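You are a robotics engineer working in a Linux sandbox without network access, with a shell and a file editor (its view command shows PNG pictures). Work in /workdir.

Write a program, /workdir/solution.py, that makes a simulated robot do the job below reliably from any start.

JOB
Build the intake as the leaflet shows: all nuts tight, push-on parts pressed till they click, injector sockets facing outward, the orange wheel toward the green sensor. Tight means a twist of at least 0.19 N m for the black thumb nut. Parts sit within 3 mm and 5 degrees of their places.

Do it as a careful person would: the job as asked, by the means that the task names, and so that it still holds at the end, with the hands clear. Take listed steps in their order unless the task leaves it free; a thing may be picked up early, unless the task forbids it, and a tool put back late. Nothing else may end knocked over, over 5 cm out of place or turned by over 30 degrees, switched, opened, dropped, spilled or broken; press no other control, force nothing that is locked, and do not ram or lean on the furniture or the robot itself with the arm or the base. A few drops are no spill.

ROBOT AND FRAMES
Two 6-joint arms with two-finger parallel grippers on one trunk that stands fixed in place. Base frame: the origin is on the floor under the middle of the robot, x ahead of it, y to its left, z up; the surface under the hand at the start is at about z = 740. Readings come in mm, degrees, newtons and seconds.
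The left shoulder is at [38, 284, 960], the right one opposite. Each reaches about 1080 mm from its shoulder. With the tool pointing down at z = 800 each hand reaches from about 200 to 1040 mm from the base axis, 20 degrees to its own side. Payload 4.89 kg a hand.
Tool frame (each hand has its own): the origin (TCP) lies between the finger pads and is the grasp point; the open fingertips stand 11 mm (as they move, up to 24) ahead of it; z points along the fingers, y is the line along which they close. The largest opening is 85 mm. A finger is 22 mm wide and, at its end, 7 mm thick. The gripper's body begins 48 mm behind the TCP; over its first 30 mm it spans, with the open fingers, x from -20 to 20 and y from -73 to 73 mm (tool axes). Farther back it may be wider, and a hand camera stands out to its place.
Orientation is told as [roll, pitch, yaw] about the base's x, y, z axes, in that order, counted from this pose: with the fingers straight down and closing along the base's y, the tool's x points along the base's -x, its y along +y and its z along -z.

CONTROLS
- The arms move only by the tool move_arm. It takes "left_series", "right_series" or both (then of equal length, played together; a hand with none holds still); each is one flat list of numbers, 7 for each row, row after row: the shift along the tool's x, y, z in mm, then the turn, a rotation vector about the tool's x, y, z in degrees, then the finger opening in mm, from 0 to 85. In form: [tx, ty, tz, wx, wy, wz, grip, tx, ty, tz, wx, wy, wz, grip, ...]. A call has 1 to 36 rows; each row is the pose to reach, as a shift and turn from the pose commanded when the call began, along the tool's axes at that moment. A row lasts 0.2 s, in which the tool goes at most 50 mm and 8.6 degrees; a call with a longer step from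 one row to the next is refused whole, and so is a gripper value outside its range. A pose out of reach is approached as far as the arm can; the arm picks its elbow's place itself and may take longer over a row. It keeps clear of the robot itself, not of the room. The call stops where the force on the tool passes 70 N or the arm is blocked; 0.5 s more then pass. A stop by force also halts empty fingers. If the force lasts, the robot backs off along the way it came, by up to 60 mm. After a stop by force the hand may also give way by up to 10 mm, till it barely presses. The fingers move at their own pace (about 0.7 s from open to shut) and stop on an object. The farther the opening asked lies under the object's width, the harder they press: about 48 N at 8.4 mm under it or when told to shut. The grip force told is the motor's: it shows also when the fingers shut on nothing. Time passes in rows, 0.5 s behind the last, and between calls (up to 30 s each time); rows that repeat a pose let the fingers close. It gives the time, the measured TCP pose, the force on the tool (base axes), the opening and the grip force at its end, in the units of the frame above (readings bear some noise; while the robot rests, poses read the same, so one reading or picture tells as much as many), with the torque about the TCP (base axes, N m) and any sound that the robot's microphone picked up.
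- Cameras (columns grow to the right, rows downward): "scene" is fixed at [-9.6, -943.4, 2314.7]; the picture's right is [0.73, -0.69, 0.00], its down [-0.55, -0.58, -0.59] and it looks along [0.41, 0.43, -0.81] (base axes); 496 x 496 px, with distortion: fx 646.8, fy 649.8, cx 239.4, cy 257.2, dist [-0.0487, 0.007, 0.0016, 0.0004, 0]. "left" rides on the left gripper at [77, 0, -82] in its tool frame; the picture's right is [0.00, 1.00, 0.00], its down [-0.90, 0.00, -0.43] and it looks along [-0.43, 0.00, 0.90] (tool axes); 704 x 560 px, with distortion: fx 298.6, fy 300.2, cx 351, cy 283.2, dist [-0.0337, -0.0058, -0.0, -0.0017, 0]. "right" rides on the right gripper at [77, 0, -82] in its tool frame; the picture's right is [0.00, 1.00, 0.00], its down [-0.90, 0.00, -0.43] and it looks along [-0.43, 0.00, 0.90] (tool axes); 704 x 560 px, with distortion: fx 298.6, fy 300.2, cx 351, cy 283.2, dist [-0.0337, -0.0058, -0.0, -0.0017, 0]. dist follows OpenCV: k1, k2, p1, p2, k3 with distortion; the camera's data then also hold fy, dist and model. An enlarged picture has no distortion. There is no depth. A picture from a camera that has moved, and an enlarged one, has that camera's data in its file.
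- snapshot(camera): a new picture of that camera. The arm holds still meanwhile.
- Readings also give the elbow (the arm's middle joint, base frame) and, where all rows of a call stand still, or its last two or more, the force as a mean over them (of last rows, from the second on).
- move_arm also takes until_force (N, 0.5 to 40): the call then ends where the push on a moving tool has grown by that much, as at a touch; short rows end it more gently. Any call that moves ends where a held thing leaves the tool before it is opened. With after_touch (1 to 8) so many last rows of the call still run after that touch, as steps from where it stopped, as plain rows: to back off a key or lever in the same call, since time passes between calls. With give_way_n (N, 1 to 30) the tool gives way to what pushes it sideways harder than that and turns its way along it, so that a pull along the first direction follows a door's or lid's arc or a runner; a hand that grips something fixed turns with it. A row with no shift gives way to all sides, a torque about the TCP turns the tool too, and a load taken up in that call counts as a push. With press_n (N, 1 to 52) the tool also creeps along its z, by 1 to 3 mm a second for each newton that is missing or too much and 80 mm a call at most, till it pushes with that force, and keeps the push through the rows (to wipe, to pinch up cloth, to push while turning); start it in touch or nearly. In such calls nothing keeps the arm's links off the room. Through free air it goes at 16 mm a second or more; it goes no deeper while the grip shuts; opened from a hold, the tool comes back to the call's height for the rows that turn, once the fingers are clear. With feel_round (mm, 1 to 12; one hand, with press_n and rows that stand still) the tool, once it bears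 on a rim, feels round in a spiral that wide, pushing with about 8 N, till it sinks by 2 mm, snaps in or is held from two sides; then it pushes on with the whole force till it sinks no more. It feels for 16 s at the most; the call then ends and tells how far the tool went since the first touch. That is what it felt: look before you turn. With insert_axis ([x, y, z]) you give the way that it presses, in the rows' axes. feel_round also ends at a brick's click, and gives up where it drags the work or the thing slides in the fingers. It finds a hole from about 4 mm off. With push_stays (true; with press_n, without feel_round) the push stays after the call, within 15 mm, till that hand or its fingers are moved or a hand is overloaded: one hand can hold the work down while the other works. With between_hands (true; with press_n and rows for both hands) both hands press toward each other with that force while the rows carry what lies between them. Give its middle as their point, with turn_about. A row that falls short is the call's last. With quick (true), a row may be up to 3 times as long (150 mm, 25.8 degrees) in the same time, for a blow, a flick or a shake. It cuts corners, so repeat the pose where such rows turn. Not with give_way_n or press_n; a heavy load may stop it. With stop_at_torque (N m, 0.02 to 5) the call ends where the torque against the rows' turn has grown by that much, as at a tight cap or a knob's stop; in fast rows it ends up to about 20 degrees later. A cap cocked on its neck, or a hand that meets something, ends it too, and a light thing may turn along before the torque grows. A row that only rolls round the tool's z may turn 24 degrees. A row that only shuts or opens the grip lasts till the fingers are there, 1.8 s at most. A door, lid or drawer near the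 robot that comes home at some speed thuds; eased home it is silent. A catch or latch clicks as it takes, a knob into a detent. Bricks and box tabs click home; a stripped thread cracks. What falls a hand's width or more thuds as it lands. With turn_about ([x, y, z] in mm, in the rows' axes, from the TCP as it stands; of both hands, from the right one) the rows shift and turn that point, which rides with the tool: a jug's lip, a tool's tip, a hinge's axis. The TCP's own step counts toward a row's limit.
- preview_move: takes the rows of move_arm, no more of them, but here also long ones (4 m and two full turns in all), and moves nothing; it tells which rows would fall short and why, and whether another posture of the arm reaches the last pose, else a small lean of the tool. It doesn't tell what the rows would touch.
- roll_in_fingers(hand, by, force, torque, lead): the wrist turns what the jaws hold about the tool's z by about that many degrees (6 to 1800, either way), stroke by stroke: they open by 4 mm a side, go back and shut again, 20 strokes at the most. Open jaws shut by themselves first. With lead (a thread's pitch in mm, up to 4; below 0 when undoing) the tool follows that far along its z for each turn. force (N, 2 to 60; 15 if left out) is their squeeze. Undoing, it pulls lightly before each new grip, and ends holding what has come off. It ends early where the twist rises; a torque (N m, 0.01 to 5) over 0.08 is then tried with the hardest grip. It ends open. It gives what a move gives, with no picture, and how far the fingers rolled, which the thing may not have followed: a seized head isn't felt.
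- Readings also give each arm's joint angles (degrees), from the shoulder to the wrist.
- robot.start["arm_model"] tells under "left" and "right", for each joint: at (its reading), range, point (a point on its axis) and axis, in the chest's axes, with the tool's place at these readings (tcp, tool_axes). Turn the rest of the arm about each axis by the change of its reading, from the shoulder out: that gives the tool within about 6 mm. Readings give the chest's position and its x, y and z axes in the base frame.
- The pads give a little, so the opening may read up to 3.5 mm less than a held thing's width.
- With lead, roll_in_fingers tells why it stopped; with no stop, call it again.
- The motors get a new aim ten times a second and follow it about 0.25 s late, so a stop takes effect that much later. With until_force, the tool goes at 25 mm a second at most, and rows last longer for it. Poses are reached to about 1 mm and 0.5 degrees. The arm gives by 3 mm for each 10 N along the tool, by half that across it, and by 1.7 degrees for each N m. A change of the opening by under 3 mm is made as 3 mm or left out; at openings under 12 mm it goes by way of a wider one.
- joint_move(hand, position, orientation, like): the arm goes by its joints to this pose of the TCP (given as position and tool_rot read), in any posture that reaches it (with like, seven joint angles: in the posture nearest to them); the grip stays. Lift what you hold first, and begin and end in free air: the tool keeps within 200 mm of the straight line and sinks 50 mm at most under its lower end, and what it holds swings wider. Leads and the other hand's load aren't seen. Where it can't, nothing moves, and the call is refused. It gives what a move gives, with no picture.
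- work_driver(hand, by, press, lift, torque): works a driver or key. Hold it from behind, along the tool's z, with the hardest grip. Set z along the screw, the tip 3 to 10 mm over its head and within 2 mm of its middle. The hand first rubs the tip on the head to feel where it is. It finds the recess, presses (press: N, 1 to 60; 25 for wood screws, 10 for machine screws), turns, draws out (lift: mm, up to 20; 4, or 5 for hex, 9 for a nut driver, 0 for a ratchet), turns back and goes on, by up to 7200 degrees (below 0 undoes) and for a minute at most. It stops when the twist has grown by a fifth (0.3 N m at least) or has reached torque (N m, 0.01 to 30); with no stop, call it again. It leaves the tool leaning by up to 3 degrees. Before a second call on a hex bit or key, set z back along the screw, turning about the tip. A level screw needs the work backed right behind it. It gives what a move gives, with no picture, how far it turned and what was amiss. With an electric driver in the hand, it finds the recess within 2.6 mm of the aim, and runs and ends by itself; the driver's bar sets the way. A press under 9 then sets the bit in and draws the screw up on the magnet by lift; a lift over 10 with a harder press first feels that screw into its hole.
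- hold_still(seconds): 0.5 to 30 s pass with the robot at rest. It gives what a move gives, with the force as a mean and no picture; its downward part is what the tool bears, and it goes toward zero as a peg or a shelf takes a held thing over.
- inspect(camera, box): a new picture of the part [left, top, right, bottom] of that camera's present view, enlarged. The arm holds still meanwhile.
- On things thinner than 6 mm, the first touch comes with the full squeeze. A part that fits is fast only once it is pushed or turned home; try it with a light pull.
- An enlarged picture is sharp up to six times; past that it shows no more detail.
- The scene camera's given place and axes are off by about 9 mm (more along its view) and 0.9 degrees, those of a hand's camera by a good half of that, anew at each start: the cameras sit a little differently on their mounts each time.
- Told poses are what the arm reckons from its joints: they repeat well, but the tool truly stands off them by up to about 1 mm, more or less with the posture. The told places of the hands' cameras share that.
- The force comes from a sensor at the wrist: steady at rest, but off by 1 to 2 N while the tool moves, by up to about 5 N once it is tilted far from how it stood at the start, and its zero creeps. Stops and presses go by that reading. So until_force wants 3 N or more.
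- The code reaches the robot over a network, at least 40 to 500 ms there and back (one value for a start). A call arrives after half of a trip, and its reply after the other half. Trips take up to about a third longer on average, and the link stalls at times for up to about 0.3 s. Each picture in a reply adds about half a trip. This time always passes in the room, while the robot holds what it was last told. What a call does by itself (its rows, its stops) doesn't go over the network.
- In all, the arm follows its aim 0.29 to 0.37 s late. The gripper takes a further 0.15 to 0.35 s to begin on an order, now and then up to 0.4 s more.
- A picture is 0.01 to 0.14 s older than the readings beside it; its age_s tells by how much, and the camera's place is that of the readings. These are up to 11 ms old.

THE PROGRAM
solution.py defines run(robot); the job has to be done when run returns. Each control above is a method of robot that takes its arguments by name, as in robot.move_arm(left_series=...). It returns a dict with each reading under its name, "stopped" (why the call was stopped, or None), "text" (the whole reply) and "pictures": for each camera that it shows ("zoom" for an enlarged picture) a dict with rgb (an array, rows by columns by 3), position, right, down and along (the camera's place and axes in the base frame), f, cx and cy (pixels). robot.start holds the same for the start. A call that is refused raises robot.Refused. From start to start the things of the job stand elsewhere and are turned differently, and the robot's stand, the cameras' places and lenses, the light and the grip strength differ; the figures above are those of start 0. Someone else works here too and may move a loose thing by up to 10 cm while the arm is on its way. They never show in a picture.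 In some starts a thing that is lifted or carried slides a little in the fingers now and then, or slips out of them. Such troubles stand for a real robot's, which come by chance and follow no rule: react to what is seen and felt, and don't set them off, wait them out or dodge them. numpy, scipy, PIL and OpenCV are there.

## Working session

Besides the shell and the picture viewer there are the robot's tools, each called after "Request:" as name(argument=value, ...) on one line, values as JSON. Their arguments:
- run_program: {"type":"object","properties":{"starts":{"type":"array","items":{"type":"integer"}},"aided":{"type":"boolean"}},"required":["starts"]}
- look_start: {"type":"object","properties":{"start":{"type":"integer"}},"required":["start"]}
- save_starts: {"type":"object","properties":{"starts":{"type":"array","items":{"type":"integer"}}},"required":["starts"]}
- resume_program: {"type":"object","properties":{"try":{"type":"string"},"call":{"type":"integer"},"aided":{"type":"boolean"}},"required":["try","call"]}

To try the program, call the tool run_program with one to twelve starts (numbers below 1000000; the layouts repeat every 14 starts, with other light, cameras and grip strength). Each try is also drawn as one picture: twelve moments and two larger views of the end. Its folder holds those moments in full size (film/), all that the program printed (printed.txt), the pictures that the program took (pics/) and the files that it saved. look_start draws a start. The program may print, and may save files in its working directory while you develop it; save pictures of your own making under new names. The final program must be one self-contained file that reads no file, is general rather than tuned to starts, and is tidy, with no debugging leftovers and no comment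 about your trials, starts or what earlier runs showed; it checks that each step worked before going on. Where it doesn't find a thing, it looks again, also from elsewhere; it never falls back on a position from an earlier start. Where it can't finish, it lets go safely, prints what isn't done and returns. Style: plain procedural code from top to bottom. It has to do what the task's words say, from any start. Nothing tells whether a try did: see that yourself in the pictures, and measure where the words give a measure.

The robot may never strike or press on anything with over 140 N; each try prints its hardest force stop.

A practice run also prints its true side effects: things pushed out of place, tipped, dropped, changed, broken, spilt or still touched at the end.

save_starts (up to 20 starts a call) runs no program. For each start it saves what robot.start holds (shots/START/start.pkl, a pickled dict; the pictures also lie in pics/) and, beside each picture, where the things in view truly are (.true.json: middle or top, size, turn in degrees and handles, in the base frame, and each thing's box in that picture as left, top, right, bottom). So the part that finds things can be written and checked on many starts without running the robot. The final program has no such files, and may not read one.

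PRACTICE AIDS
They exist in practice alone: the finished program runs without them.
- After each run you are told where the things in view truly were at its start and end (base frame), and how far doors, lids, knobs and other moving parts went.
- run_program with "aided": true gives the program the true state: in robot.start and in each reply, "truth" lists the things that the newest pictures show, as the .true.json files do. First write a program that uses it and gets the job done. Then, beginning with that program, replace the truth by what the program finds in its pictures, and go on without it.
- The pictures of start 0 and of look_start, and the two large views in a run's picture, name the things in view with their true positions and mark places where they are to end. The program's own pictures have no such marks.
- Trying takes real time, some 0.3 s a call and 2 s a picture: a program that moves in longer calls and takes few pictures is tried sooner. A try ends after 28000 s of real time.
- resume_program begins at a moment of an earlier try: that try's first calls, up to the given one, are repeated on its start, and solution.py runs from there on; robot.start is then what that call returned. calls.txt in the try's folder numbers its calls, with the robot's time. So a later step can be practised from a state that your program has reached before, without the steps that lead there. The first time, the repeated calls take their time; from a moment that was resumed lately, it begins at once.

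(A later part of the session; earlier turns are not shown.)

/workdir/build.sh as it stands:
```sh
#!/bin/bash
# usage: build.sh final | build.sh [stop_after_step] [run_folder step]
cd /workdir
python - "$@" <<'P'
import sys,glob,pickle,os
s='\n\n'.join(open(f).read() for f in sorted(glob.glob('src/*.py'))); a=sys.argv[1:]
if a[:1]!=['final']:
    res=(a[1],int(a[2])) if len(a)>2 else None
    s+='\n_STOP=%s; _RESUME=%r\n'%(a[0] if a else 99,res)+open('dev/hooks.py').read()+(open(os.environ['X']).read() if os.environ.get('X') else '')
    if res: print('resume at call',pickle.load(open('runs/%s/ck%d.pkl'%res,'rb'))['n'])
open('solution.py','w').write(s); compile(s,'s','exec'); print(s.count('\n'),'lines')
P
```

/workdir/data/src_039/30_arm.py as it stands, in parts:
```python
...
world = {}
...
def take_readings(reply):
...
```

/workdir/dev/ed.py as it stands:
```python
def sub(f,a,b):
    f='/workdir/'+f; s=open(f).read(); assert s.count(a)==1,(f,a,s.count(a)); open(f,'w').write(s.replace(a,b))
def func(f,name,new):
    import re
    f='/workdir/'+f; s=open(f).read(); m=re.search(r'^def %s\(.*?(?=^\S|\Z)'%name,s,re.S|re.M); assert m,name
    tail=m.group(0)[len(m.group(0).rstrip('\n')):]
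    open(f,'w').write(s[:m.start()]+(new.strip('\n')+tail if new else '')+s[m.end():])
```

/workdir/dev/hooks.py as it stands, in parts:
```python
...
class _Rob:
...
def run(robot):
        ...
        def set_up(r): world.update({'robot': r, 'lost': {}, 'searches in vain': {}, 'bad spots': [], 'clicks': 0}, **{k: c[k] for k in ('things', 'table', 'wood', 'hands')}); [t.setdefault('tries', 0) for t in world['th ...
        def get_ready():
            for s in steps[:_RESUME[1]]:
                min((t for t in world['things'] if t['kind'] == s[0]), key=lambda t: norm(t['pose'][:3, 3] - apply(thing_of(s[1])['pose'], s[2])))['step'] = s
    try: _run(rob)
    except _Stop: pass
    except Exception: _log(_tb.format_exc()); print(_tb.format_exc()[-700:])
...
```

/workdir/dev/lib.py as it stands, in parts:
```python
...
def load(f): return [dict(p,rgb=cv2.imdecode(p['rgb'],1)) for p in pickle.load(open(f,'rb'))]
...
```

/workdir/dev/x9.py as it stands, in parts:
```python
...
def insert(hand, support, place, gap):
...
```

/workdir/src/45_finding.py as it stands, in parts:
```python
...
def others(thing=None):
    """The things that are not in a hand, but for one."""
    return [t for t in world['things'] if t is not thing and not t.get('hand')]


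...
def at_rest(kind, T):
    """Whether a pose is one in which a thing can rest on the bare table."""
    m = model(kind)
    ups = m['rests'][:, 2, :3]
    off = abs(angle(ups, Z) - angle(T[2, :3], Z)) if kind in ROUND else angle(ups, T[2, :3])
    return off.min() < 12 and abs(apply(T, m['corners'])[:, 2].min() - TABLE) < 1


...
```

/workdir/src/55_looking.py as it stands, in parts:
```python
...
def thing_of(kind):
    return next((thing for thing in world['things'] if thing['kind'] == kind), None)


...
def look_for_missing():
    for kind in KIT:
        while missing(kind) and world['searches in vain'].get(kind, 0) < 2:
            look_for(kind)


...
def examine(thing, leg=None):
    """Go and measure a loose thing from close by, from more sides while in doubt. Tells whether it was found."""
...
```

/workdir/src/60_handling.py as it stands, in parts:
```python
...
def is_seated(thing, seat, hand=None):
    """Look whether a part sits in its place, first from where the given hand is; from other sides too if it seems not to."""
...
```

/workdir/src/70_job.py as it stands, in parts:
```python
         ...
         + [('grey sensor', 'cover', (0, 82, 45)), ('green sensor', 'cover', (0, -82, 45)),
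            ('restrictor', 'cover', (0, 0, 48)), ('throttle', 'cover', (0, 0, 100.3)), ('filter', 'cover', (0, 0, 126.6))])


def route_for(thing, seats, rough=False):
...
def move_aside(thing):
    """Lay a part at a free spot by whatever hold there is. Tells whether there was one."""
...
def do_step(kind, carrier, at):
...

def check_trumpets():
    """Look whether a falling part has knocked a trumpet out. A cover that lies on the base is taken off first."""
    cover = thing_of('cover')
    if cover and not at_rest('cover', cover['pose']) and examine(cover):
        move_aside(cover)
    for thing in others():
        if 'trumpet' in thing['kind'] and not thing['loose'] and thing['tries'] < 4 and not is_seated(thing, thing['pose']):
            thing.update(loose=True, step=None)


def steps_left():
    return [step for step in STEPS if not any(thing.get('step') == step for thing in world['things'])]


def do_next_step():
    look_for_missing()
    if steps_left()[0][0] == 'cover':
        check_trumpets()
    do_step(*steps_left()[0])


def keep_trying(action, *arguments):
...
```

```bash
cd /workdir; grep -v "^ *[0-9]* *[0-9.]* *fit " runs/040_start78/log.txt | cut -c1-220 | head -170
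```

```text
 195    0.0  === STEP 4 rail cpu 1
 195    0.0  route_for rail[645. 130. 754.] arr
 195    0.0   -> leg[right w19 (6, 4, 0) last=True cost4.0]
 196  400.6  examine rail[645. 130. 754.] leg[right w19 (6, 4, 0) last=True cost4.0]
 199  404.2   search rail [199, 198] 6 1.54(0.69)@645,131,754/0 1.54(0.69)@645,131,754/0 0.93(0.29)@645,123,749/35 0.90(0.37)@650,123,765/91 0.88(0.30)@663,131,754/180
 199  404.2   -> True
 199  404.2  route_for rail[645. 131. 754.] arr
 199  404.2   -> leg[right w19 (6, 4, 0) last=True cost4.0]
 199  404.2  come_over rail[645. 131. 754.] leg[right w19 (6, 4, 0) last=True cost4.0]
 201  408.6  pick_up rail[645. 132. 754.] leg[right w19 (6, 4, 0) last=True cost4.0]
 201  408.6   grasp right rail[645. 132. 754.] [653.2 117.4 774.8]l0 19
 203  412.9    grip 0 -> 20.0 force 50.9
 205  418.9  DROP rail [-41.6  67.  102.6]
 206  421.0  TROUBLE the rail slipped out
 206  421.0  lose rail[700. -56. 854.]
 206  421.0  === STEP 4 rail cpu 4
 206  421.0  look_for rail
 206  421.0   look_round rail[700. -56. 854.] 130
 211  431.8    search rail [209, 211] 0 
 211  431.8    search rail [209, 211] 0 
 211  431.8    search_perched rail[700. -56. 854.] (dict,dict) n21 130
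 211  431.8     search rail [209, 211] 13 1.34(0.62)@714,-60,826/90 1.34(0.62)@714,-60,826/90 1.34(0.62)@714,-60,826/90 1.20(0.55)@713,-60,826/84 1.14(0.54)@722,-67,798/94
 211  431.8    check_doubtful rail n8
 211  431.8     examine rail[714. -60. 826.]
 214  443.2      search rail [214, 213] 0 
 214  443.2      search rail [213] 9 -0.45(0.42)@625,-147,765/93 -0.55(0.25)@639,-132,749/36 -0.57(0.31)@659,-129,754/180 -0.61(0.17)@618,-119,748/35 -0.63(0.21)@633,-163,749/36
 214  443.2      search_perched rail[714. -60. 826.] (dict,dict) n21 25
 214  443.2       search rail [214, 213] 13 1.50(0.71)@713,-60,826/90 1.50(0.72)@713,-60,826/90 1.50(0.71)@713,-60,826/90 1.40(0.62)@714,-59,829/91 1.39(0.62)@723,-64,801/92
 217  457.4      search rail [213, 217, 216] 0 
 217  457.4      search rail [216] 2 -0.10(0.17)@810,32,764/90 -0.11(0.16)@813,33,764/90
 217  457.4      search_perched rail[713. -60. 826.] n4 n21 25
 217  457.4       search rail [213, 217, 216] 13 1.41(0.59)@713,-60,826/90 1.41(0.59)@713,-60,826/90 1.41(0.59)@713,-60,826/90 1.17(0.55)@724,-47,797/88 1.17(0.55)@724,-47,797/88
 217  457.4      -> True
 217  457.4  route_for rail[713. -60. 826.] arr
 217  457.4   -> leg[left w27 (6, 4, 0) last=True H cost6.8]
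 218  473.9  examine rail[713. -60. 826.] leg[left w27 (6, 4, 0) last=True H cost6.8]
 223  485.3   search rail [223, 222] 0 
 223  485.3   search rail [222] 0 
 223  485.3   search_perched rail[713. -60. 826.] (dict,dict) n21 25
 223  485.3    search rail [223, 222] 13 1.30(0.58)@713,-61,828/90 1.02(0.56)@706,-83,789/84 0.95(0.59)@695,-101,788/91 0.93(0.52)@708,-68,821/89 0.92(0.51)@703,-87,891/96
 226  496.6   search rail [222, 226, 225] 0 
 226  496.6   search rail [225] 4 0.50(0.15)@789,18,754/180 0.20(0.13)@802,15,767/91 0.02(0.20)@809,12,754/180 -0.76(0.14)@832,28,766/90
 226  496.6   search_perched rail[713. -61. 828.] n4 n21 25
 226  496.6    search rail [222, 226, 225] 13 1.33(0.54)@713,-61,826/91 1.33(0.54)@713,-61,826/91 1.33(0.54)@713,-61,826/91 1.33(0.54)@713,-61,826/91 0.89(0.41)@705,-55,808/3
 226  496.6   -> True
 226  496.6  route_for rail[713. -61. 826.] arr
 226  496.6   -> leg[left w28 (6, 4, 0) last=True H cost7.0]
 226  496.6  come_over rail[713. -61. 826.] leg[left w28 (6, 4, 0) last=True H cost7.0]
 228  515.5  pick_up rail[713. -61. 826.] leg[left w28 (6, 4, 0) last=True H cost7.0]
 228  515.5   grasp left rail[713. -61. 826.] [700.8 -77.9 831.1]l10 27.58
 230  519.6    grip 0 -> 26.7 force 50.4
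 231  521.0  hand_over left leg[right w19 None last=None cost1.9]
 232  526.2   look_at_held left
 238  536.0   grasp right rail[ 573. -115.  900.] [ 597.9 -118.6  910. ]l31 19
 240  540.7    grip 0 -> 20.0 force 50.8
 244  552.3  DROP rail [-123.6   10.5  117.5]
 245  554.4  TROUBLE the rail slipped out
 245  554.4  lose rail[ 623. -110.  875.]
 245  554.4  === STEP 4 rail cpu 60
 245  554.4  look_for rail
 245  554.4   look_round rail[ 623. -110.  875.] 130
 250  565.4    search rail [248, 250] 3 -0.45(0.26)@623,-118,751/36 -0.50(0.41)@639,-163,752/31 -0.59(0.30)@619,-141,765/90
 250  565.4    search rail [248, 250] 8 -0.36(0.29)@626,-143,764/90 -0.43(0.40)@625,-137,749/35 -0.45(0.26)@623,-118,751/36 -0.52(0.29)@631,-121,765/91 -0.56(0.29)@615,-93,754/0
 250  565.4    search_perched rail[ 623. -110.  875.] (dict,dict) n21 130
 250  565.4     search rail [248, 250] 13 1.29(0.55)@646,-118,817/109 0.95(0.54)@648,-97,789/109 0.91(0.51)@647,-119,784/74 0.88(0.50)@645,-117,786/65 0.76(0.49)@670,-56,795/116
 250  565.4    check_doubtful rail n9
 250  565.4     examine rail[ 646. -118.  817.]
 253  581.0      search rail [253, 252] 8 -0.23(0.16)@634,-124,748/35 -0.44(0.21)@639,-137,754/180 -0.44(0.27)@627,-134,767/91 -0.56(0.18)@635,-141,750/35 -0.70(0.20)@633,-104,754/0
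 253  581.0      search rail [252] 12 -0.33(0.36)@638,-153,750/31 -0.36(0.39)@645,-158,754/0 -0.37(0.26)@625,-120,754/0 -0.39(0.59)@624,-125,765/94 -0.43(0.28)@630,-165,754/180
 253  581.0      search_perched rail[ 646. -118.  817.] (dict,dict) n21 25
 253  581.0       search rail [253, 252] 13 1.42(0.61)@646,-118,818/108 1.42(0.60)@646,-118,818/108 1.40(0.61)@646,-118,817/108 1.20(0.60)@648,-98,788/107 0.92(0.55)@650,-127,772/90
 256  597.0      search rail [252, 256, 255] 8 -0.27(0.21)@635,-92,754/0 -0.37(0.28)@630,-130,749/35 -0.40(0.18)@643,-128,748/35 -0.55(0.21)@638,-129,767/90 -0.63(0.20)@636,-121,748/35
 256  597.0      search rail [255] 12 0.08(0.21)@630,-128,754/180 -0.24(0.24)@629,-99,750/36 -0.27(0.39)@630,-129,756/35 -0.32(0.29)@631,-132,754/0 -0.37(0.19)@624,-74,754/0
 256  597.0      search_perched rail[ 646. -118.  818.] n4 n21 25
 256  597.0       search rail [252, 256, 255] 13 1.37(0.59)@646,-118,818/108 1.37(0.59)@646,-118,818/108 1.37(0.59)@646,-118,818/108 1.08(0.56)@648,-97,792/108 0.93(0.50)@647,-118,787/70
 256  597.0      -> True
 256  597.0  route_for rail[ 646. -118.  818.] arr
 256  597.0   -> leg[right w28 (4, 2.5, 1) last=True H cost10.6]
 257  618.1  examine rail[ 646. -118.  818.] leg[right w28 (4, 2.5, 1) last=True H cost10.6]
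 261  626.0   search rail [261, 260] 12 -0.07(0.42)@639,-136,749/31 -0.18(0.19)@642,-128,754/0 -0.19(0.16)@633,-115,748/35 -0.31(0.23)@626,-137,765/90 -0.31(0.23)@622,-107,754/0
 261  626.0   search rail [260] 12 -0.29(0.21)@634,-140,748/35 -0.38(0.30)@632,-150,754/180 -0.44(0.21)@620,-109,754/0 -0.44(0.20)@628,-152,754/0 -0.47(0.35)@621,-109,749/34
 261  626.0   search_perched rail[ 646. -118.  818.] (dict,dict) n21 25
 261  626.0    search rail [261, 260] 13 1.30(0.66)@647,-118,819/108 1.30(0.66)@647,-118,818/108 1.22(0.66)@650,-98,793/102 1.22(0.66)@650,-98,793/102 1.22(0.56)@651,-115,789/78
 264  640.4   search rail [260, 264, 263] 3 -0.42(0.19)@643,-139,749/35 -0.61(0.15)@628,-122,749/35 -1.00(0.22)@644,-96,754/0
 264  640.4   search rail [263] 2 -0.56(0.34)@635,-193,766/90 -0.74(0.29)@620,-175,768/90
 264  640.4   search_perched rail[ 647. -118.  819.] n4 n21 25
 264  640.4    search rail [260, 264, 263] 13 1.36(0.66)@646,-118,819/109 1.33(0.64)@646,-118,819/108 1.32(0.63)@646,-118,819/108 1.21(0.53)@646,-118,816/109 0.65(0.34)@673,-102,795/12
 264  640.4   -> True
 264  640.4  route_for rail[ 647. -118.  819.] arr
 264  640.4   -> leg[left w28 (6, 4, 0) last=True H cost9.9]
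 264  640.4  come_over rail[ 647. -118.  819.] leg[left w28 (6, 4, 0) last=True H cost9.9]
 269  668.9  pick_up rail[ 646. -119.  819.] leg[left w28 (6, 4, 0) last=True H cost9.9]
 269  668.9   grasp left rail[ 646. -119.  819.] [ 635.6 -139.6  824.1]l19 27.89
 271  672.9    grip 0 -> 27.3 force 50.2
 272  674.5  hand_over left leg[right w19 None last=None cost1.9]
 274  682.4   look_at_held left
 280  691.1   grasp right rail[567. -54. 895.] [581.7 -71.8 910.2]l29 19
 282  695.9    grip 0 -> 20.5 force 50.6
 286  707.0  DROP rail [-95.1  21.2 115.9]
 287  709.3  TROUBLE the rail slipped out
 287  709.3  lose rail[ 649. -103.  872.]
 287  709.3  === STEP 4 rail cpu 128
 287  709.3  look_for rail
 287  709.3   look_round rail[ 649. -103.  872.] 130
 292  719.2    search rail [290, 292] 2 -0.48(0.24)@620,-142,765/93 -0.59(0.35)@633,-138,752/34
 292  719.2    search rail [290, 292] 5 -0.50(0.24)@620,-143,766/92 -0.59(0.35)@633,-138,752/34 -0.67(0.30)@614,-125,754/0 -0.67(0.23)@636,-172,751/33 -0.68(0.31)@643,-136,765/91
 292  719.2    search_perched rail[ 649. -103.  872.] (dict,dict) n21 130
 292  719.2     search rail [290, 292] 13 1.30(0.58)@649,-84,807/18 1.29(0.58)@649,-84,807/17 1.08(0.45)@659,-90,819/84 0.90(0.45)@657,-91,815/66 0.86(0.39)@658,-71,821/161
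 292  719.2    check_doubtful rail n9
 292  719.2     examine rail[649. -84. 807.]
 296  736.2      search rail [296, 295] 0 
 296  736.2      search rail [295] 8 -0.41(0.39)@638,-161,765/89 -0.42(0.46)@640,-133,754/0 -0.52(0.38)@644,-146,749/33 -0.57(0.19)@634,-171,764/89 -0.63(0.19)@632,-164,748/35
 296  736.2      search_perched rail[649. -84. 807.] (dict,dict) n21 25
 296  736.2       search rail [296, 295] 13 1.39(0.61)@649,-84,805/19 1.21(0.53)@663,-87,841/105 1.09(0.52)@670,-109,782/106 0.97(0.68)@664,-120,774/100 0.93(0.45)@686,-56,820/105
 299  746.5      search rail [295, 299, 298] 0 
 299  746.5      search rail [298] 11 -0.56(0.24)@609,-161,754/180 -0.68(0.25)@616,-99,754/180 -0.74(0.24)@626,-185,754/0 -0.75(0.27)@635,-175,764/88 -0.77(0.19)@626,-183,764/91
 299  746.5      search_perched rail[649. -84. 805.] n4 n21 25
 299  746.5       search rail [295, 299, 298] 13 1.35(0.56)@649,-83,806/20 1.35(0.56)@649,-83,806/20 1.35(0.56)@649,-83,806/20 1.01(0.50)@681,-95,782/112 0.91(0.60)@617,-121,895/74
 299  746.5      -> True
 299  746.5  route_for rail[649. -83. 806.] arr
 299  746.5   -> leg[right w19 (6, 4, 0) last=True cost11.0]
 300  762.7  examine rail[649. -83. 806.] leg[right w19 (6, 4, 0) last=True cost11.0]
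 304  772.4   search rail [304, 303] 9 -0.22(0.43)@654,-85,765/98 -0.22(0.15)@632,-104,749/36 -0.28(0.25)@634,-104,754/180 -0.28(0.12)@642,-109,754/0 -0.48(0.19)@626,-90,765/89
 304  772.4   search rail [303] 9 0.29(0.21)@633,-125,766/90 0.20(0.27)@643,-177,754/180 -0.32(0.19)@629,-101,754/0 -0.46(0.33)@639,-143,768/91 -0.47(0.29)@630,-131,768/92
 304  772.4   search_perched rail[649. -83. 806.] (dict,dict) n21 25
 304  772.4    search rail [304, 303] 13 1.40(0.61)@663,-97,795/75 1.38(0.64)@649,-83,805/20 1.37(0.62)@649,-83,805/19 1.35(0.61)@650,-83,806/18 1.26(0.54)@650,-83,805/14
 307  784.4   search rail [307, 306] 0 
 307  784.4   search rail [306] 12 -0.25(0.57)@637,-126,754/0 -0.26(0.40)@635,-150,766/89 -0.27(0.16)@647,-183,754/180 -0.46(0.21)@638,-170,749/36 -0.48(0.19)@631,-119,754/0
 307  784.4   search_perched rail[663. -97. 795.] (dict,dict) n21 25
 307  784.4    search rail [307, 306] 13 1.53(0.72)@649,-84,804/19 1.34(0.64)@666,-104,793/96 1.24(0.68)@677,-77,797/91 1.22(0.47)@656,-76,811/161 1.18(0.52)@653,-126,814/96
 310  794.5   search rail [310, 309] 0 
 310  794.5   search rail [309] 11 -0.25(0.42)@648,-145,768/87 -0.53(0.21)@623,-155,767/91 -0.60(0.23)@619,-130,754/0 -0.71(0.18)@620,-163,765/89 -0.72(0.20)@606,-160,754/0
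 310  794.5   search_perched rail[649. -84. 804.] (dict,dict) n21 25
 310  794.5    search rail [310, 309] 13 1.38(0.59)@649,-83,805/20 1.35(0.59)@649,-88,795/17 1.29(0.51)@662,-69,801/100 1.15(0.61)@676,-79,779/72 1.01(0.72)@679,-116,749/108
 313  806.7   search rail [309, 313, 312] 0 
 313  806.7   search rail [312] 10 -0.49(0.21)@611,-117,754/0 -0.63(0.22)@616,-155,754/180 -0.65(0.33)@619,-154,768/89 -0.74(0.27)@637,-174,765/89 -0.75(0.26)@632,-101,754/180
 313  806.7   search_perched rail[649. -83. 805.] n4 n21 25
 313  806.7    search rail [309, 313, 312] 13 1.41(0.55)@649,-83,806/21 1.40(0.57)@649,-83,806/21 1.40(0.56)@649,-83,806/21 1.18(0.50)@664,-71,794/103 0.97(0.53)@667,-83,804/66
 313  806.7   -> True
 313  806.7  route_for rail[649. -83. 806.] arr
 313  806.7   -> leg[right w19 (4, 2.5, 1) last=True cost12.5]
 313  806.7  come_over rail[649. -83. 806.] leg[right w19 (4, 2.5, 1) last=True cost12.5]
 316  826.1  pick_up rail[649. -83. 806.] leg[right w19 (4, 2.5, 1) last=True cost12.5]
 316  826.1   grasp right rail[649. -83. 806.] [ 662.8 -105.4  824.6]l21 19
 318  830.1    grip 0 -> 20.0 force 50.7
 320  835.1  DROP rail [-88.3 -27.9 101.4]
 321  837.3  TROUBLE the rail slipped out
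 321  837.3  lose rail[ 657. -158.  855.]
 321  837.3  === STEP 4 rail cpu 202
 321  837.3  look_for rail
 321  837.3   look_round rail[ 657. -158.  855.] 130
 326  850.0    search rail [324, 326] 0 
 326  850.0    search rail [324, 326] 0 
 326  850.0    search_perched rail[ 657. -158.  855.] (dict,dict) n21 130
 326  850.0     search rail [324, 326] 13 1.11(0.55)@702,-165,775/91 1.09(0.51)@700,-165,775/90 1.07(0.51)@698,-167,779/84 0.51(0.41)@698,-167,801/84 0.46(0.44)@709,-166,781/78
 326  850.0    check_doubtful rail n7
 326  850.0     examine rail[ 702. -165.  775.]
 329  863.4      search rail [329, 328] 0 
 329  863.4      search rail [328] 0 
 329  863.4      search_perched rail[ 702. -165.  775.] (dict,dict) n21 25
 329  863.4       search rail [329, 328] 13 1.34(0.56)@700,-165,774/91 1.28(0.55)@700,-165,772/90 1.04(0.46)@690,-168,852/102 0.94(0.43)@701,-154,765/92 0.90(0.38)@711,-156,773/103
 331  875.2      search cover [331] 4 0.45(0.49)@569,-116,769/0 0.09(0.19)@598,-196,769/0 0.05(0.16)@556,-216,769/0 -0.00(0.14)@558,-222,769/0
 331  875.2      lose cover[ 573. -118.  769.]
 332  875.2      search rail [328, 332, 331] 0 
 332  875.2      search rail [331] 0 
 332  875.2      search_perched rail[ 700. -165.  774.] n4 n20 25
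 332  875.2       search rail [328, 332, 331] 13 1.35(0.59)@700,-165,774/90 1.34(0.59)@700,-165,774/90 1.34(0.59)@700,-165,774/90 1.25(0.55)@700,-166,776/90 0.81(0.47)@709,-170,761/89
 332  875.2      -> True
 332  875.2  route_for rail[ 700. -165.  774.] arr
 332  875.2  examine rail[ 700. -165.  774.] None
```

View /workdir/runs/040_start78/film.png

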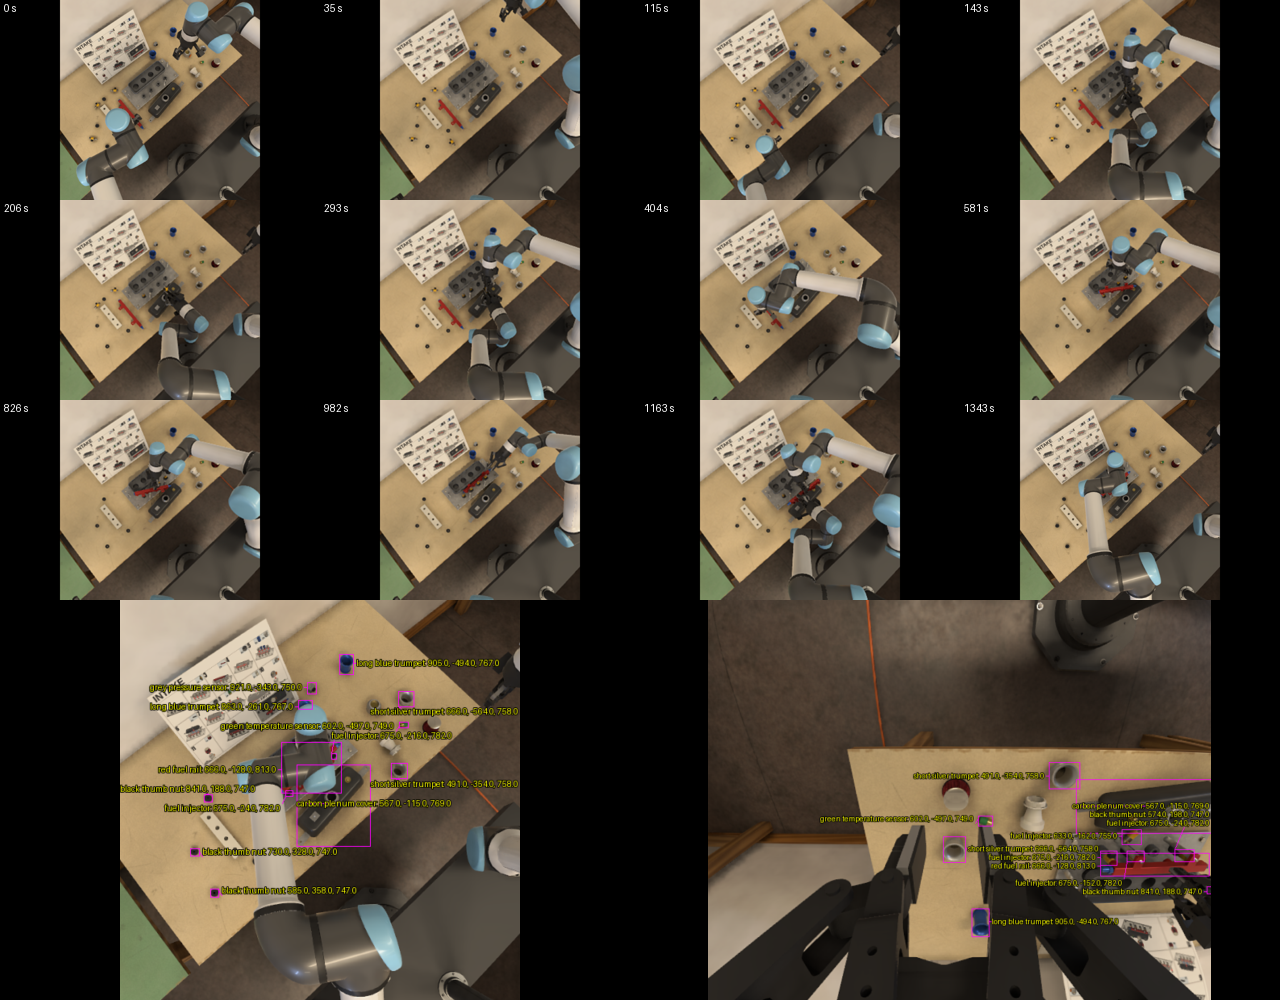

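```bash
cd /workdir; grep -v "^ *[0-9]* *[0-9.]* *\(fit\|search\)" runs/040_start78/log.txt | cut -c1-260 | awk '$1>=332' | head -150
```

```text
 332  875.2      -> True
 332  875.2  route_for rail[ 700. -165.  774.] arr
 332  875.2  examine rail[ 700. -165.  774.] None
 340  913.7   -> True
 340  913.7  route_for rail[ 699. -165.  774.] arr
 340  913.7  TROUBLE the rail cannot be taken from where it lies
 340  913.7  === STEP 4 rail cpu 256
 340  913.7  look_for cover
 340  913.7   look_round cover[ 573. -118.  769.] 130
 346  940.5  route_for rail[ 699. -165.  774.] arr
 346  940.5  examine rail[ 699. -165.  774.] None
 353  960.6   -> True
 353  960.6  route_for rail[ 700. -165.  774.] arr
 353  960.6   -> leg[right w11 (4, 2.5, 1) last=True H cost27.2]
 353  960.6  come_over rail[ 700. -165.  774.] leg[right w11 (4, 2.5, 1) last=True H cost27.2]
 357  982.4  pick_up rail[ 699. -164.  774.] leg[right w11 (4, 2.5, 1) last=True H cost27.2]
 357  982.4   grasp right rail[ 699. -164.  774.] [ 706.2 -295.8  775.5]l52 11.21
 359  986.7    grip 0 -> 11.9 force 50.4
 360  988.2  hand_over right leg[left w19 None last=None cost2.2]
 361  991.4   REPLY move_arm {'stopped': 'stopped in row 13 (right hand): the force on the tool passed its limit at 101 N (the readings are from after the stop); the commanded pose is now the measured one', 'heard': 'pop'}
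 361  991.4   TROUBLE the right arm did not get through: stopped in row 13 (right hand): the force on the tool passed its limit at 101 N (the readings are from after the stop); the commanded pose is now the measured one
 361  991.4  lay_aside right
 361  991.4   put_down right [632.1  80.6 836.6]l88 5
 362  993.0    REPLY move_arm {'stopped': 'stopped in row 5 (right hand): the force on the tool passed its limit at 88 N (the readings are from after the stop); the commanded pose is now the measured one'}
 362  993.0    TROUBLE the right arm did not get through: stopped in row 5 (right hand): the force on the tool passed its limit at 88 N (the readings are from after the stop); the commanded pose is now the measured one
 362  993.0  lay_aside right
 362  993.0   put_down right [632.1  80.6 836.6]l88 5
 363  994.4    REPLY move_arm {'stopped': 'stopped in row 4 (right hand): the force on the tool passed its limit at 76 N (the readings are from after the stop); the commanded pose is now the measured one'}
 363  994.4    TROUBLE the right arm did not get through: stopped in row 4 (right hand): the force on the tool passed its limit at 76 N (the readings are from after the stop); the commanded pose is now the measured one
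 363  994.4  lay_aside right
 363  994.4   put_down right [632.1  80.6 836.6]l88 5
 364  997.6    REPLY move_arm {'stopped': 'stopped in row 13 (right hand): the held thing left the tool; the commanded pose is now the measured one'}
 364  997.6    SLIP right at [727.7  23.  990.5] rel base [-31.  143.  250.5] pick ('rail', [706.0, -296.0, 775.0], 982.4) w 0.0 41.0 None ['lay_aside', 'put_down']
 364  997.6    TROUBLE the rail slipped out
 364  997.6  lose rail[638.  24. 894.]
 365  999.8  === STEP 4 rail cpu 280
 365  999.8  look_for rail
 365  999.8   look_round rail[638.  24. 894.] 130
 371 1015.7    check_doubtful rail n5
 371 1015.7     examine rail[675. -41. 799.]
 381 1061.7      -> True
 381 1061.7  route_for rail[691. -46. 785.] arr
 381 1061.7   -> leg[left w19 (6, 4, 0) last=True H cost14.4]
 382 1079.7  examine rail[691. -46. 785.] leg[left w19 (6, 4, 0) last=True H cost14.4]
 392 1116.1   -> True
 392 1116.1  route_for rail[690. -46. 785.] arr
 392 1116.1   -> leg[left w18 (6, 4, 0) last=True H cost12.6]
 392 1116.1  come_over rail[690. -46. 785.] leg[left w18 (6, 4, 0) last=True H cost12.6]
 395 1139.2  pick_up rail[690. -45. 785.] leg[left w18 (6, 4, 0) last=True H cost12.6]
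 395 1139.2   grasp left rail[690. -45. 785.] [700.5  -7.8 830.6]l19 18.40
 397 1143.5    grip 0 -> 20.0 force 50.6
 398 1144.9  hand_over left leg[right w19 None last=None cost1.9]
 399 1149.2   look_at_held left
 405 1158.5   grasp right rail[ 597. -109.  882.] [ 595.  -117.5  907.6]l29 19
 407 1163.0    grip 0 -> 18.4 force 50.9
 412 1179.6  DROP rail [-100.4    7.4  103.9]
 413 1181.6  TROUBLE the rail slipped out
 413 1181.6  lose rail[ 645. -122.  858.]
 414 1183.3  === STEP 4 rail cpu 361
 414 1183.3  look_for rail
 414 1183.3   look_round rail[ 645. -122.  858.] 130
 419 1193.8    check_doubtful rail n6
 419 1193.8     examine rail[ 743. -144.  821.]
 426 1219.6      -> True
 426 1219.6  route_for rail[ 742. -144.  819.] arr
 426 1219.6   -> leg[left w28 (6, 4, 0) last=True H cost10.8]
 427 1235.1  examine rail[ 742. -144.  819.] leg[left w28 (6, 4, 0) last=True H cost10.8]
 435 1257.1   -> True
 435 1257.1  route_for rail[ 742. -144.  820.] arr
 435 1257.1   -> leg[right w21 (6, 4, 0) last=True H cost11.5]
 435 1257.1  come_over rail[ 742. -144.  820.] leg[right w21 (6, 4, 0) last=True H cost11.5]
 440 1286.4  pick_up rail[ 743. -144.  820.] leg[right w21 (6, 4, 0) last=True H cost11.5]
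 440 1286.4   grasp right rail[ 743. -144.  820.] [ 748.4 -201.3  853.5]l14 20.51
 442 1290.5    grip 0 -> 20.8 force 51.0
 443 1292.0  hand_over right leg[left w19 None last=None cost2.2]
 444 1296.5   look_at_held right
 450 1305.5   grasp left rail[580.  64. 991.] [ 588.    85.8 1004. ]l26 19
 452 1310.0    grip 0 -> 20.5 force 50.9
 455 1319.2  insert left base[ 724. -120.  786.] [-78.   0.  60.]l180 6
 455 1319.2   line_up left base[ 724. -120.  786.] [-78.   0.  60.]l180 True
 456 1323.5    look_at_held left
 459 1325.2    look_at_held left
 461 1325.2   press left [ 680.  -120.3  838.4]l0 14
 472 1338.4    PRESS 13.8/-1 9.4/-1 7.0/-0 4.6/-0 3.2/-1 0.5/-1 -0.9/1 -0.9/6 -1.0/10 -1.0/14 -0.9/-1 lat [ 0.4 -0.3] [-1.9  2.2]
 474 1342.7  is_seated rail[ 666. -129.  813.] [ 679.7 -120.3  800.4]l180 left
 475 1342.7   -> True
 475 1342.7  === STEP 5 nut cpu 416
 475 1342.7  END cpu 416 rss 229
```

```bash
cd /workdir; python - <<'P'
import sys; sys.path.insert(0,'dev')
from ed import *
func('src/70_job.py','check_trumpets','''def check_beneath(kind):
    """Look whether a fall has knocked out any part that the rail or cover will hide. It is taken off them first."""
    lid = thing_of(kind)
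    if lid and not at_rest(kind, lid['pose']) and examine(lid):
        move_aside(lid)
    for thing in others():
        if thing['kind'] in BENEATH[kind] and not thing['loose'] and thing['tries'] < 4 and not is_seated(thing, thing['pose']):
            thing.update(loose=True, step=None)
''')
func('src/70_job.py','do_next_step','''def do_next_step():
    look_for_missing()
    kind = steps_left()[0][0]
    if kind in BENEATH and world['lost']:
        check_beneath(kind)
    do_step(*steps_left()[0])
''')
sub('src/70_job.py',"""('filter', 'cover', (0, 0, 126.6))])
""","""('filter', 'cover', (0, 0, 126.6))])
BENEATH = {'rail': ['injector'], 'cover': ['blue trumpet', 'silver trumpet']}
""")
sub('dev/hooks.py',"check_trumpets","check_beneath")
P
X=dev/x9.py ./build.sh 4 037_start78 4
```

```text
resume at call 195
2274 lines
```

```bash
cd /workdir; head -3 runs/040_start78/calls.txt; sed -n '410,418p' runs/040_start78/calls.txt | cut -c1-200; wc -l runs/040_start78/calls.txt; ls runs/x72; grep -n "_RESUME" dev/hooks.py | cut -c1-400
```

```text
1 2.5 s move_arm
2 2.5 s inspect
3 5.7 s move_arm
410 1172.2 s move_arm
411 1177.7 s move_arm
412 1179.6 s move_arm
413 1181.6 s move_arm
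414 1183.3 s move_arm
415 1188.0 s move_arm
416 1190.2 s move_arm
417 1190.3 s snapshot
418 1193.8 s move_arm
475 runs/040_start78/calls.txt
ck3.pkl
110:    if _RESUME:
111:        c = _pk.load(open('/workdir/runs/%s/ck%d.pkl' % _RESUME, 'rb')); _D['n'] = c['n']
114:            for s in steps[:_RESUME[1]]:
```

```bash
cd /workdir; python - <<'P'
import sys,pickle,os; sys.path.insert(0,'dev')
from ed import *
import numpy as np
c=pickle.load(open('runs/040_start78/ck4.pkl','rb'))
rail=[t for t in c['things'] if t['kind']=='rail'][0]
c['things']=[t for t in c['things'] if t is not rail]
rail['pose'][:3,3]=[655,-122,845]
c['lost']={'rail':rail}; c['n']=414; c['fresh']=True
os.makedirs('runs/x78',exist_ok=True); pickle.dump(c,open('runs/x78/ck4.pkl','wb'))
sub('dev/hooks.py',"        def get_ready():\n","""        def get_ready():
            if c.get('fresh'):
                world['lost'] = c.get('lost', {}); take_readings(robot.start)
                for h in world['hands']: h.update(aim=h['tool'], grip=h['opening'], held=None)
""")
P
./build.sh 4 x78 4
```

```text
resume at call 414
2258 lines
```

Request:
resume_program(try="040_start78", call=414)

```text
start 78: the program ran to its end; ended at 1917 s after 146 calls; force stops 3, the hardest at 101 N; side effects: none; picture: runs/041_start78/film.png
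truly, at the start (base frame, mm): red fuel rail middle [645.0, 131.0, 754.0], turned 180.0 degrees; carbon plenum cover middle [572.0, -117.0, 769.0], turned -81.0 degrees; short silver trumpet middle [666.0, -564.0, 758.0], turned 20.0 degrees; long blue trumpet middle [905.0, -494.0, 767.0], turned -113.0 degrees; long blue trumpet middle [863.0, -261.0, 767.0], turned -84.0 degrees; short silver trumpet middle [491.0, -354.0, 758.0], turned -103.0 degrees; fuel injector middle [680.0, 400.0, 748.0], turned 128.0 degrees; fuel injector middle [842.0, 249.0, 748.0], turned 10.0 degrees; fuel injector middle [502.0, 228.0, 748.0], turned 85.0 degrees; fuel injector middle [848.0, 95.0, 748.0], turned -39.0 degrees; black thumb nut middle [730.0, 328.0, 747.0], turned -90.0 degrees; black thumb nut middle [585.0, 358.0, 747.0], turned 142.0 degrees; black thumb nut middle [841.0, 188.0, 747.0], turned -113.0 degrees; black thumb nut middle [574.0, 198.0, 747.0], turned 80.0 degrees; grey pressure sensor middle [921.0, -343.0, 750.0], turned -74.0 degrees; green temperature sensor middle [602.0, -497.0, 749.0], turned -112.0 degrees
truly, at the end (base frame, mm): red fuel rail middle [683.0, 131.0, 764.0], turned -149.0 degrees; carbon plenum cover middle [567.0, -115.0, 769.0], turned -83.0 degrees; short silver trumpet middle [666.0, -564.0, 758.0], turned 20.0 degrees; long blue trumpet middle [905.0, -494.0, 767.0], turned -113.0 degrees; long blue trumpet middle [863.0, -261.0, 767.0], turned -84.0 degrees; short silver trumpet middle [491.0, -354.0, 758.0], turned -103.0 degrees; fuel injector middle [633.0, -162.0, 755.0], turned -121.0 degrees; fuel injector middle [675.0, -152.0, 782.0], turned -90.0 degrees; fuel injector middle [675.0, -24.0, 782.0], turned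 -90.0 degrees; fuel injector middle [675.0, -216.0, 782.0], turned -89.0 degrees; black thumb nut middle [730.0, 328.0, 747.0], turned -90.0 degrees; black thumb nut middle [585.0, 358.0, 747.0], turned 142.0 degrees; black thumb nut middle [841.0, 188.0, 747.0], turned -113.0 degrees; black thumb nut middle [574.0, 198.0, 747.0], turned 80.0 degrees; grey pressure sensor middle [921.0, -343.0, 750.0], turned -74.0 degrees; green temperature sensor middle [602.0, -497.0, 749.0], turned -112.0 degrees
Trouble: the injector cannot be taken from where it lies
FAILED 1
Not done: injector, rail, nut, nut, silver trumpet, blue trumpet, blue trumpet, silver trumpet, cover, nut, nut, grey sensor, green sensor, restrictor, throttle, filter
```

```bash
cd /workdir; grep -v "^ *[0-9]* *[0-9.]* *\(search\)" runs/041_start78/log.txt | cut -c1-200 | head -110
```

```text
 414    0.0  === STEP 4 rail cpu 1
 414    0.0  look_for rail
 414    0.0   look_round rail[ 647. -108.  859.] 130
 419 1194.3    check_doubtful rail n9
 419 1194.3     examine rail[ 737. -144.  824.]
 425 1216.3      fit rail v [422, 421, 425, 424] q0.64 [-0.1  0.   0.1] [-0.  0. -0.]
 425 1216.3      fit rail v [422, 421, 425, 424] q0.64 [ 0.  0. -0.] [ 0. -0.  0.]
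 425 1216.3      fit rail v [422, 421, 425, 424] q0.64 [0. 0. 0.] [-0.  0. -0.]
 425 1216.3      -> True
 425 1216.3  check_beneath rail
 425 1216.3   examine rail[ 739. -144.  823.]
 431 1240.4    fit rail v [428, 427, 431, 430] q0.58 [-0.1  0.1  0. ] [ 0. -0.  0.]
 431 1240.4    fit rail v [428, 427, 431, 430] q0.58 [0. 0. 0.] [-0. -0.  0.]
 431 1240.4    fit rail v [428, 427, 431, 430] q0.58 [-0. -0.  0.] [ 0. -0. -0.]
 431 1240.4    -> True
 431 1240.4   move_aside rail[ 739. -144.  823.]
 431 1240.4    come_over rail[ 739. -144.  823.] leg[right w19 (6, 4, 0) last=None cost3.4]
 434 1258.8     fit rail v [434] q0.64 [-0.2 -0.2 -0. ] [ 0. -0.  0.]
 434 1258.8    pick_up rail[ 739. -145.  823.] leg[right w19 (6, 4, 0) last=None cost3.4]
 434 1258.8     grasp right rail[ 739. -145.  823.] [ 745.6 -142.1  826.8]l9 18.63
 436 1263.0      grip 0 -> 18.1 force 50.7
 437 1264.5    lay_aside right
 437 1264.5     put_down right [682.2 147.2 753.7]l87 5
 439 1270.1      look_at_held right
 440 1270.1       fit rail v [440] q0.45 [-1.3 -0.3  0.2] [ 0.2 -0.6  1.7]
 440 1270.1       fit rail v [440] q0.44 [ 0.  -0.4  4. ] [ 0.5 10.5  1.4]
 445 1279.2    -> True
 445 1279.2   is_seated injector[675. -24. 782.] [680.5 -24.  756.1]l180
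 447 1283.2    fit injector v [447] q0.93 [0.2 0.2 0.4] [-0.1 -0.  -0.3]
 447 1283.2    fit injector v [447] q0.93 [0.2 0.2 1. ] [-0.1 -0.1 -0.4]
 447 1283.2    fit injector v [447] q0.88 [-0.1  0.1 -0. ] [-0.  -0.  -0.6]
 447 1283.2    fit injector v [447] q0.93 [ 0.1 -0.   0. ] [ 0.  -0.  -0.2]
 447 1283.2    -> True
 447 1283.2   is_seated injector[ 676. -152.  782.] [ 680.8 -151.8  756.1]l180
 449 1285.7    fit injector v [449] q0.91 [ 0.1 -0.2  0.3] [-0.  -0.  -0.7]
 449 1285.7    fit injector v [449] q0.92 [ 0.1 -0.2  0.9] [-0.  -0.  -0.4]
 449 1285.7    fit injector v [449] q0.84 [-0.  -0.1  0. ] [ 0.  -0.  -0.1]
 449 1285.7    fit injector v [449] q0.91 [0.  0.1 0. ] [-0.   0.   0.3]
 449 1285.7    -> True
 449 1285.7   is_seated injector[ 676. -216.  782.] [ 680.8 -216.   756.3]l180
 451 1287.7    fit injector v [451] q0.92 [ 0.  -0.4  0.3] [ 0.1 -0.   0.4]
 451 1287.7    fit injector v [451] q0.92 [ 0.  -0.4  0.8] [ 0.1 -0.1  0.5]
 451 1287.7    fit injector v [451] q0.86 [-0.  -0.1  0. ] [ 0.  -0.  -0.2]
 451 1287.7    fit injector v [451] q0.92 [0. 0. 0.] [-0.  -0.   0.3]
 451 1287.7    -> True
 451 1287.7   is_seated injector[676. -88. 782.] [680.8 -87.9 756. ]l180
 453 1290.1    fit injector v [453] q0.27 [ 0.3 -0.4  0.1] [ -0.1  -0.  -11.9]
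 453 1290.1    fit injector v [453] q0.34 [ 0.5 -0.5  1.2] [-0.6  0.6 -8.5]
 453 1290.1    fit injector v [453] q0.19 [ 0.1 -0.1  0. ] [-0.  -0.  -1.8]
 453 1290.1    fit injector v [453] q0.31 [-0.  0. -0.] [-0.  -0.  -0.1]
 455 1294.0    fit injector v [455] q0.09 [ 0.7 -0.   1. ] [ 0.  -0.   3.4]
 455 1294.0    fit injector v [455] q0.11 [ 0.3 -1.1 -5. ] [1.3 0.3 6.6]
 455 1294.0    fit injector v [455] q0.19 [-0.1 -0.1 -0.1] [ 0.  -0.  16.7]
 455 1294.0    fit injector v [455] q0.08 [ 0. -0.  0.] [ 0.  -0.   0.4]
 457 1298.8    fit injector v [457] q0.18 [0.2 0.6 0.7] [ 0.1 -0.1  4.7]
 457 1298.8    fit injector v [457] q0.21 [1.5 0.8 3.3] [-1.7  3.2  0.5]
 457 1298.8    fit injector v [457] q0.21 [ 0.1  0.  -0. ] [ 0.   0.  -1.9]
 457 1298.8    fit injector v [457] q0.18 [-0.1  0.   0. ] [ 0.  -0.   0.1]
 457 1298.8    -> False
 457 1298.8  route_for injector[676. -88. 782.] arr
 457 1298.8   -> leg[right w17 (6, 4, 0) last=True cost3.7]
 457 1298.8  examine injector[676. -88. 782.] leg[right w17 (6, 4, 0) last=True cost3.7]
 469 1339.3   fit injector v [463, 466, 469] q0.85 [ 0.  0. -0.] [ 0.1 -0.1  0. ]
 469 1339.3   fit injector v [463, 466, 469] q0.85 [ 0.  0. -0.] [ 0. -0. -0.]
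 469 1339.3   fit injector v [463, 466, 469] q0.85 [ 0. -0.  0.] [ 0. -0. -0.]
 469 1339.3   -> True
 469 1339.3  route_for injector[ 634. -162.  755.] arr
 469 1339.3  move_aside injector[ 634. -162.  755.]
 469 1339.3   -> False
 469 1339.3  drag injector[ 634. -162.  755.]
 469 1339.3   plan_drag injector[ 634. -162.  755.]
 469 1339.3  TROUBLE the injector cannot be taken from where it lies
 469 1339.3  === STEP 1 injector cpu 97
 469 1339.3  route_for injector[ 634. -162.  755.] arr
 469 1339.3  examine injector[ 634. -162.  755.] None
 478 1396.3   fit injector v [472, 475, 478] q0.86 [-0. -0.  0.] [-0.  0. -0.]
 478 1396.3   fit injector v [472, 475, 478] q0.86 [0. 0. 0.] [ 0. -0. -0.]
 478 1396.3   fit injector v [472, 475, 478] q0.86 [ 0. -0. -0.] [-0. -0.  0.]
 478 1396.3   -> True
 478 1396.3  route_for injector[ 634. -162.  756.] arr
 478 1396.3  drag injector[ 634. -162.  756.]
 478 1396.3   plan_drag injector[ 634. -162.  756.]
 478 1396.3  TROUBLE the injector cannot be taken from where it lies
 478 1396.3  === STEP 1 injector cpu 149
 478 1396.3  route_for injector[ 634. -162.  756.] arr
 478 1396.3  examine injector[ 634. -162.  756.] None
 487 1455.9   fit injector v [481, 484, 487] q0.88 [-0. -0.  0.] [-0. -0. -0.]
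 487 1455.9   fit injector v [481, 484, 487] q0.88 [ 0.  0. -0.] [ 0. -0. -0.]
 487 1455.9   fit injector v [481, 484, 487] q0.88 [ 0. -0. -0.] [ 0. -0.  0.]
 487 1455.9   -> True
 487 1455.9  route_for injector[ 634. -162.  755.] arr
 487 1455.9  move_aside injector[ 634. -162.  755.]
 487 1455.9   -> False
 487 1455.9  drag injector[ 634. -162.  755.]
 487 1455.9   plan_drag injector[ 634. -162.  755.]
 487 1455.9  TROUBLE the injector cannot be taken from where it lies
 487 1455.9  === STEP 1 injector cpu 194
 487 1455.9  route_for injector[ 634. -162.  755.] arr
 487 1455.9  examine injector[ 634. -162.  755.] None
 496 1511.7   fit injector v [490, 493, 496] q0.88 [-0. -0.  0.] [-0.  0.  0.]
 496 1511.7   fit injector v [490, 493, 496] q0.88 [ 0.  0. -0.] [ 0. -0.  0.]
 496 1511.7   fit injector v [490, 493, 496] q0.88 [ 0.  0. -0.] [ 0.1 -0.   0. ]
 496 1511.7   -> True
 496 1511.7  route_for injector[ 634. -162.  755.] arr
 496 1511.7  drag injector[ 634. -162.  755.]
 496 1511.7   plan_drag injector[ 634. -162.  755.]
 496 1511.7  TROUBLE the injector cannot be taken from where it lies
 496 1511.7  === STEP 1 injector cpu 236
 496 1511.7  route_for injector[ 634. -162.  755.] arr
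 496 1511.7  examine injector[ 634. -162.  755.] None
```

```bash
cd /workdir; cat dev/cover.py; cat dev/sv.py; python dev/sv.py 041_start78 463 466 469
```

```text
# planner coverage: cover.py n_per_case [kind ...]
exec(open('/workdir/dev/lib.py').read())
STEP={'injector':3,'rail':4,'nut':12,'silver trumpet':7,'blue trumpet':8,'cover':11,'grey sensor':14,'green sensor':15,'restrictor':16,'throttle':17,'filter':18}
def load_ck(run,i):
    c=pickle.load(open('/workdir/runs/%s/ck%d.pkl'%(run,i),'rb')); world.clear(); world.update({'bad spots':[],'lost':{},'searches in vain':{}},**{k:c[k] for k in('things','table','wood','hands')}); [(h.setdefault('unreached',[]),h.setdefault('told mount',CAMERA)) for h in world['hands']]
def seats_of(i):
    kind,carrier,at=STEPS[i]; return thing_of(carrier)['pose']@pose(at)@spins(15 if kind in ROUND else 180 if kind=='grey sensor' else 360)
def follow(thing,seats):
    out=''
    for _ in range(8):
        leg=route_for(thing,seats)
        if not leg:
            p='plan_drag' in globals() and plan_drag(thing)
            if not p: return out+'X'
            out+='D'; thing['pose']=shifted(thing['pose'],p[2]); continue
        out+=leg['hand']['name'][0]+'*'*(not any(np.array_equal(leg['hold'],G) for G in holds(thing['kind'])[0]))+'H'*('second' in leg)
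        if leg['last']: return out
        thing['pose']=leg['goal']; thing['stops']=[leg['goal'],*thing.get('stops',[])[:3]]
    return out+'?'
if __name__=='__main__':
  rng=np.random.default_rng(1); runs=['017_start%d'%s for s in (22,26,28,15,24,21,27)]; STEP['injector']=2
  for kind in sys.argv[2:] or STEP:
    for r,rest in zip(RESTS.get(kind,[UPRIGHT]),model(kind)['rests']):
        res=[]; t0=time.process_time()
        for k in range(int(sys.argv[1])):
            i=STEP[kind]+(k%2)*(kind=='nut'); load_ck(runs[k%len(runs)],i)
            thing=[t for t in world['things'] if t['kind']==kind and t['loose']][0]; c=centre_of(thing)*[1,1,0]+TABLE*Z
            while 1:
                T=pose(c+np.r_[rng.uniform(-100,100,2),0],rot(rng.uniform(0,360)*Z))@rest
                if overlap(kind,T,others(thing))<0 and on_table(T[:3,3],30) and clear_of(height_map(others(thing)),apply(T,model(kind)['skin'])+Z,0).all(): break
            thing['pose']=T; s=follow(thing,seats_of(i)); res.append(s+(str(T[:2,3].round()) if 'X' in s else ''))
        print(kind,r,' '.join(res),'%.1fs'%((time.process_time()-t0)/len(res)),flush=True)
# usage: sv.py run id... : show views with the fits / known things drawn
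exec(open('/workdir/dev/lib.py').read())
def stream(run):
    f=open(glob.glob('/workdir/runs/%s*/views.pkl'%run)[0],'rb'); V={}; F=[]
    while True:
        try: r=pickle.load(f)
        except Exception: break
        if 'fit' in r: F.append(r)
        else: V[r['id']]=r
    return V,F
def getview(V,i):
    v=dict(V[i]); v['rgb']=cv2.imdecode(v['rgb'],1); world['wood']=v['wood']; world['table']=v['table']; world['things']=v['things']
    v['grippers']=[(gripper_pieces(round(min(85,v['opening']))),v['tool']),(gripper_pieces(round(min(85,v['other'][0])))+WRIST_PIECES,v['other'][1])]
    return v
if __name__=='__main__':
    V,F=stream(sys.argv[1]); ims=[]
    for a in sys.argv[2:]:
        i=int(a.rstrip('rk')); v=getview(V,i); im=bright(v['rgb'],.7)
        if a[-1]=='k': im=overlay(v,[t for t in v['things'] if not t.get('hand')])
        elif a[-1]!='r':
            for f in F:
                if i in f['ids'] and f['fit']!='pads': last=f; draw(im,v,model(f['fit']),f['T'],r=9)
        cv2.putText(im,a,(5,20),0,.7,(255,0,255),2); s=min(1,560/im.shape[1]) if len(sys.argv)>4 else 1
        ims.append(cv2.resize(im,None,fx=s,fy=s,interpolation=cv2.INTER_AREA))
    sheet(ims,min(3,len(ims)) if len(ims)!=4 else 2)
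```

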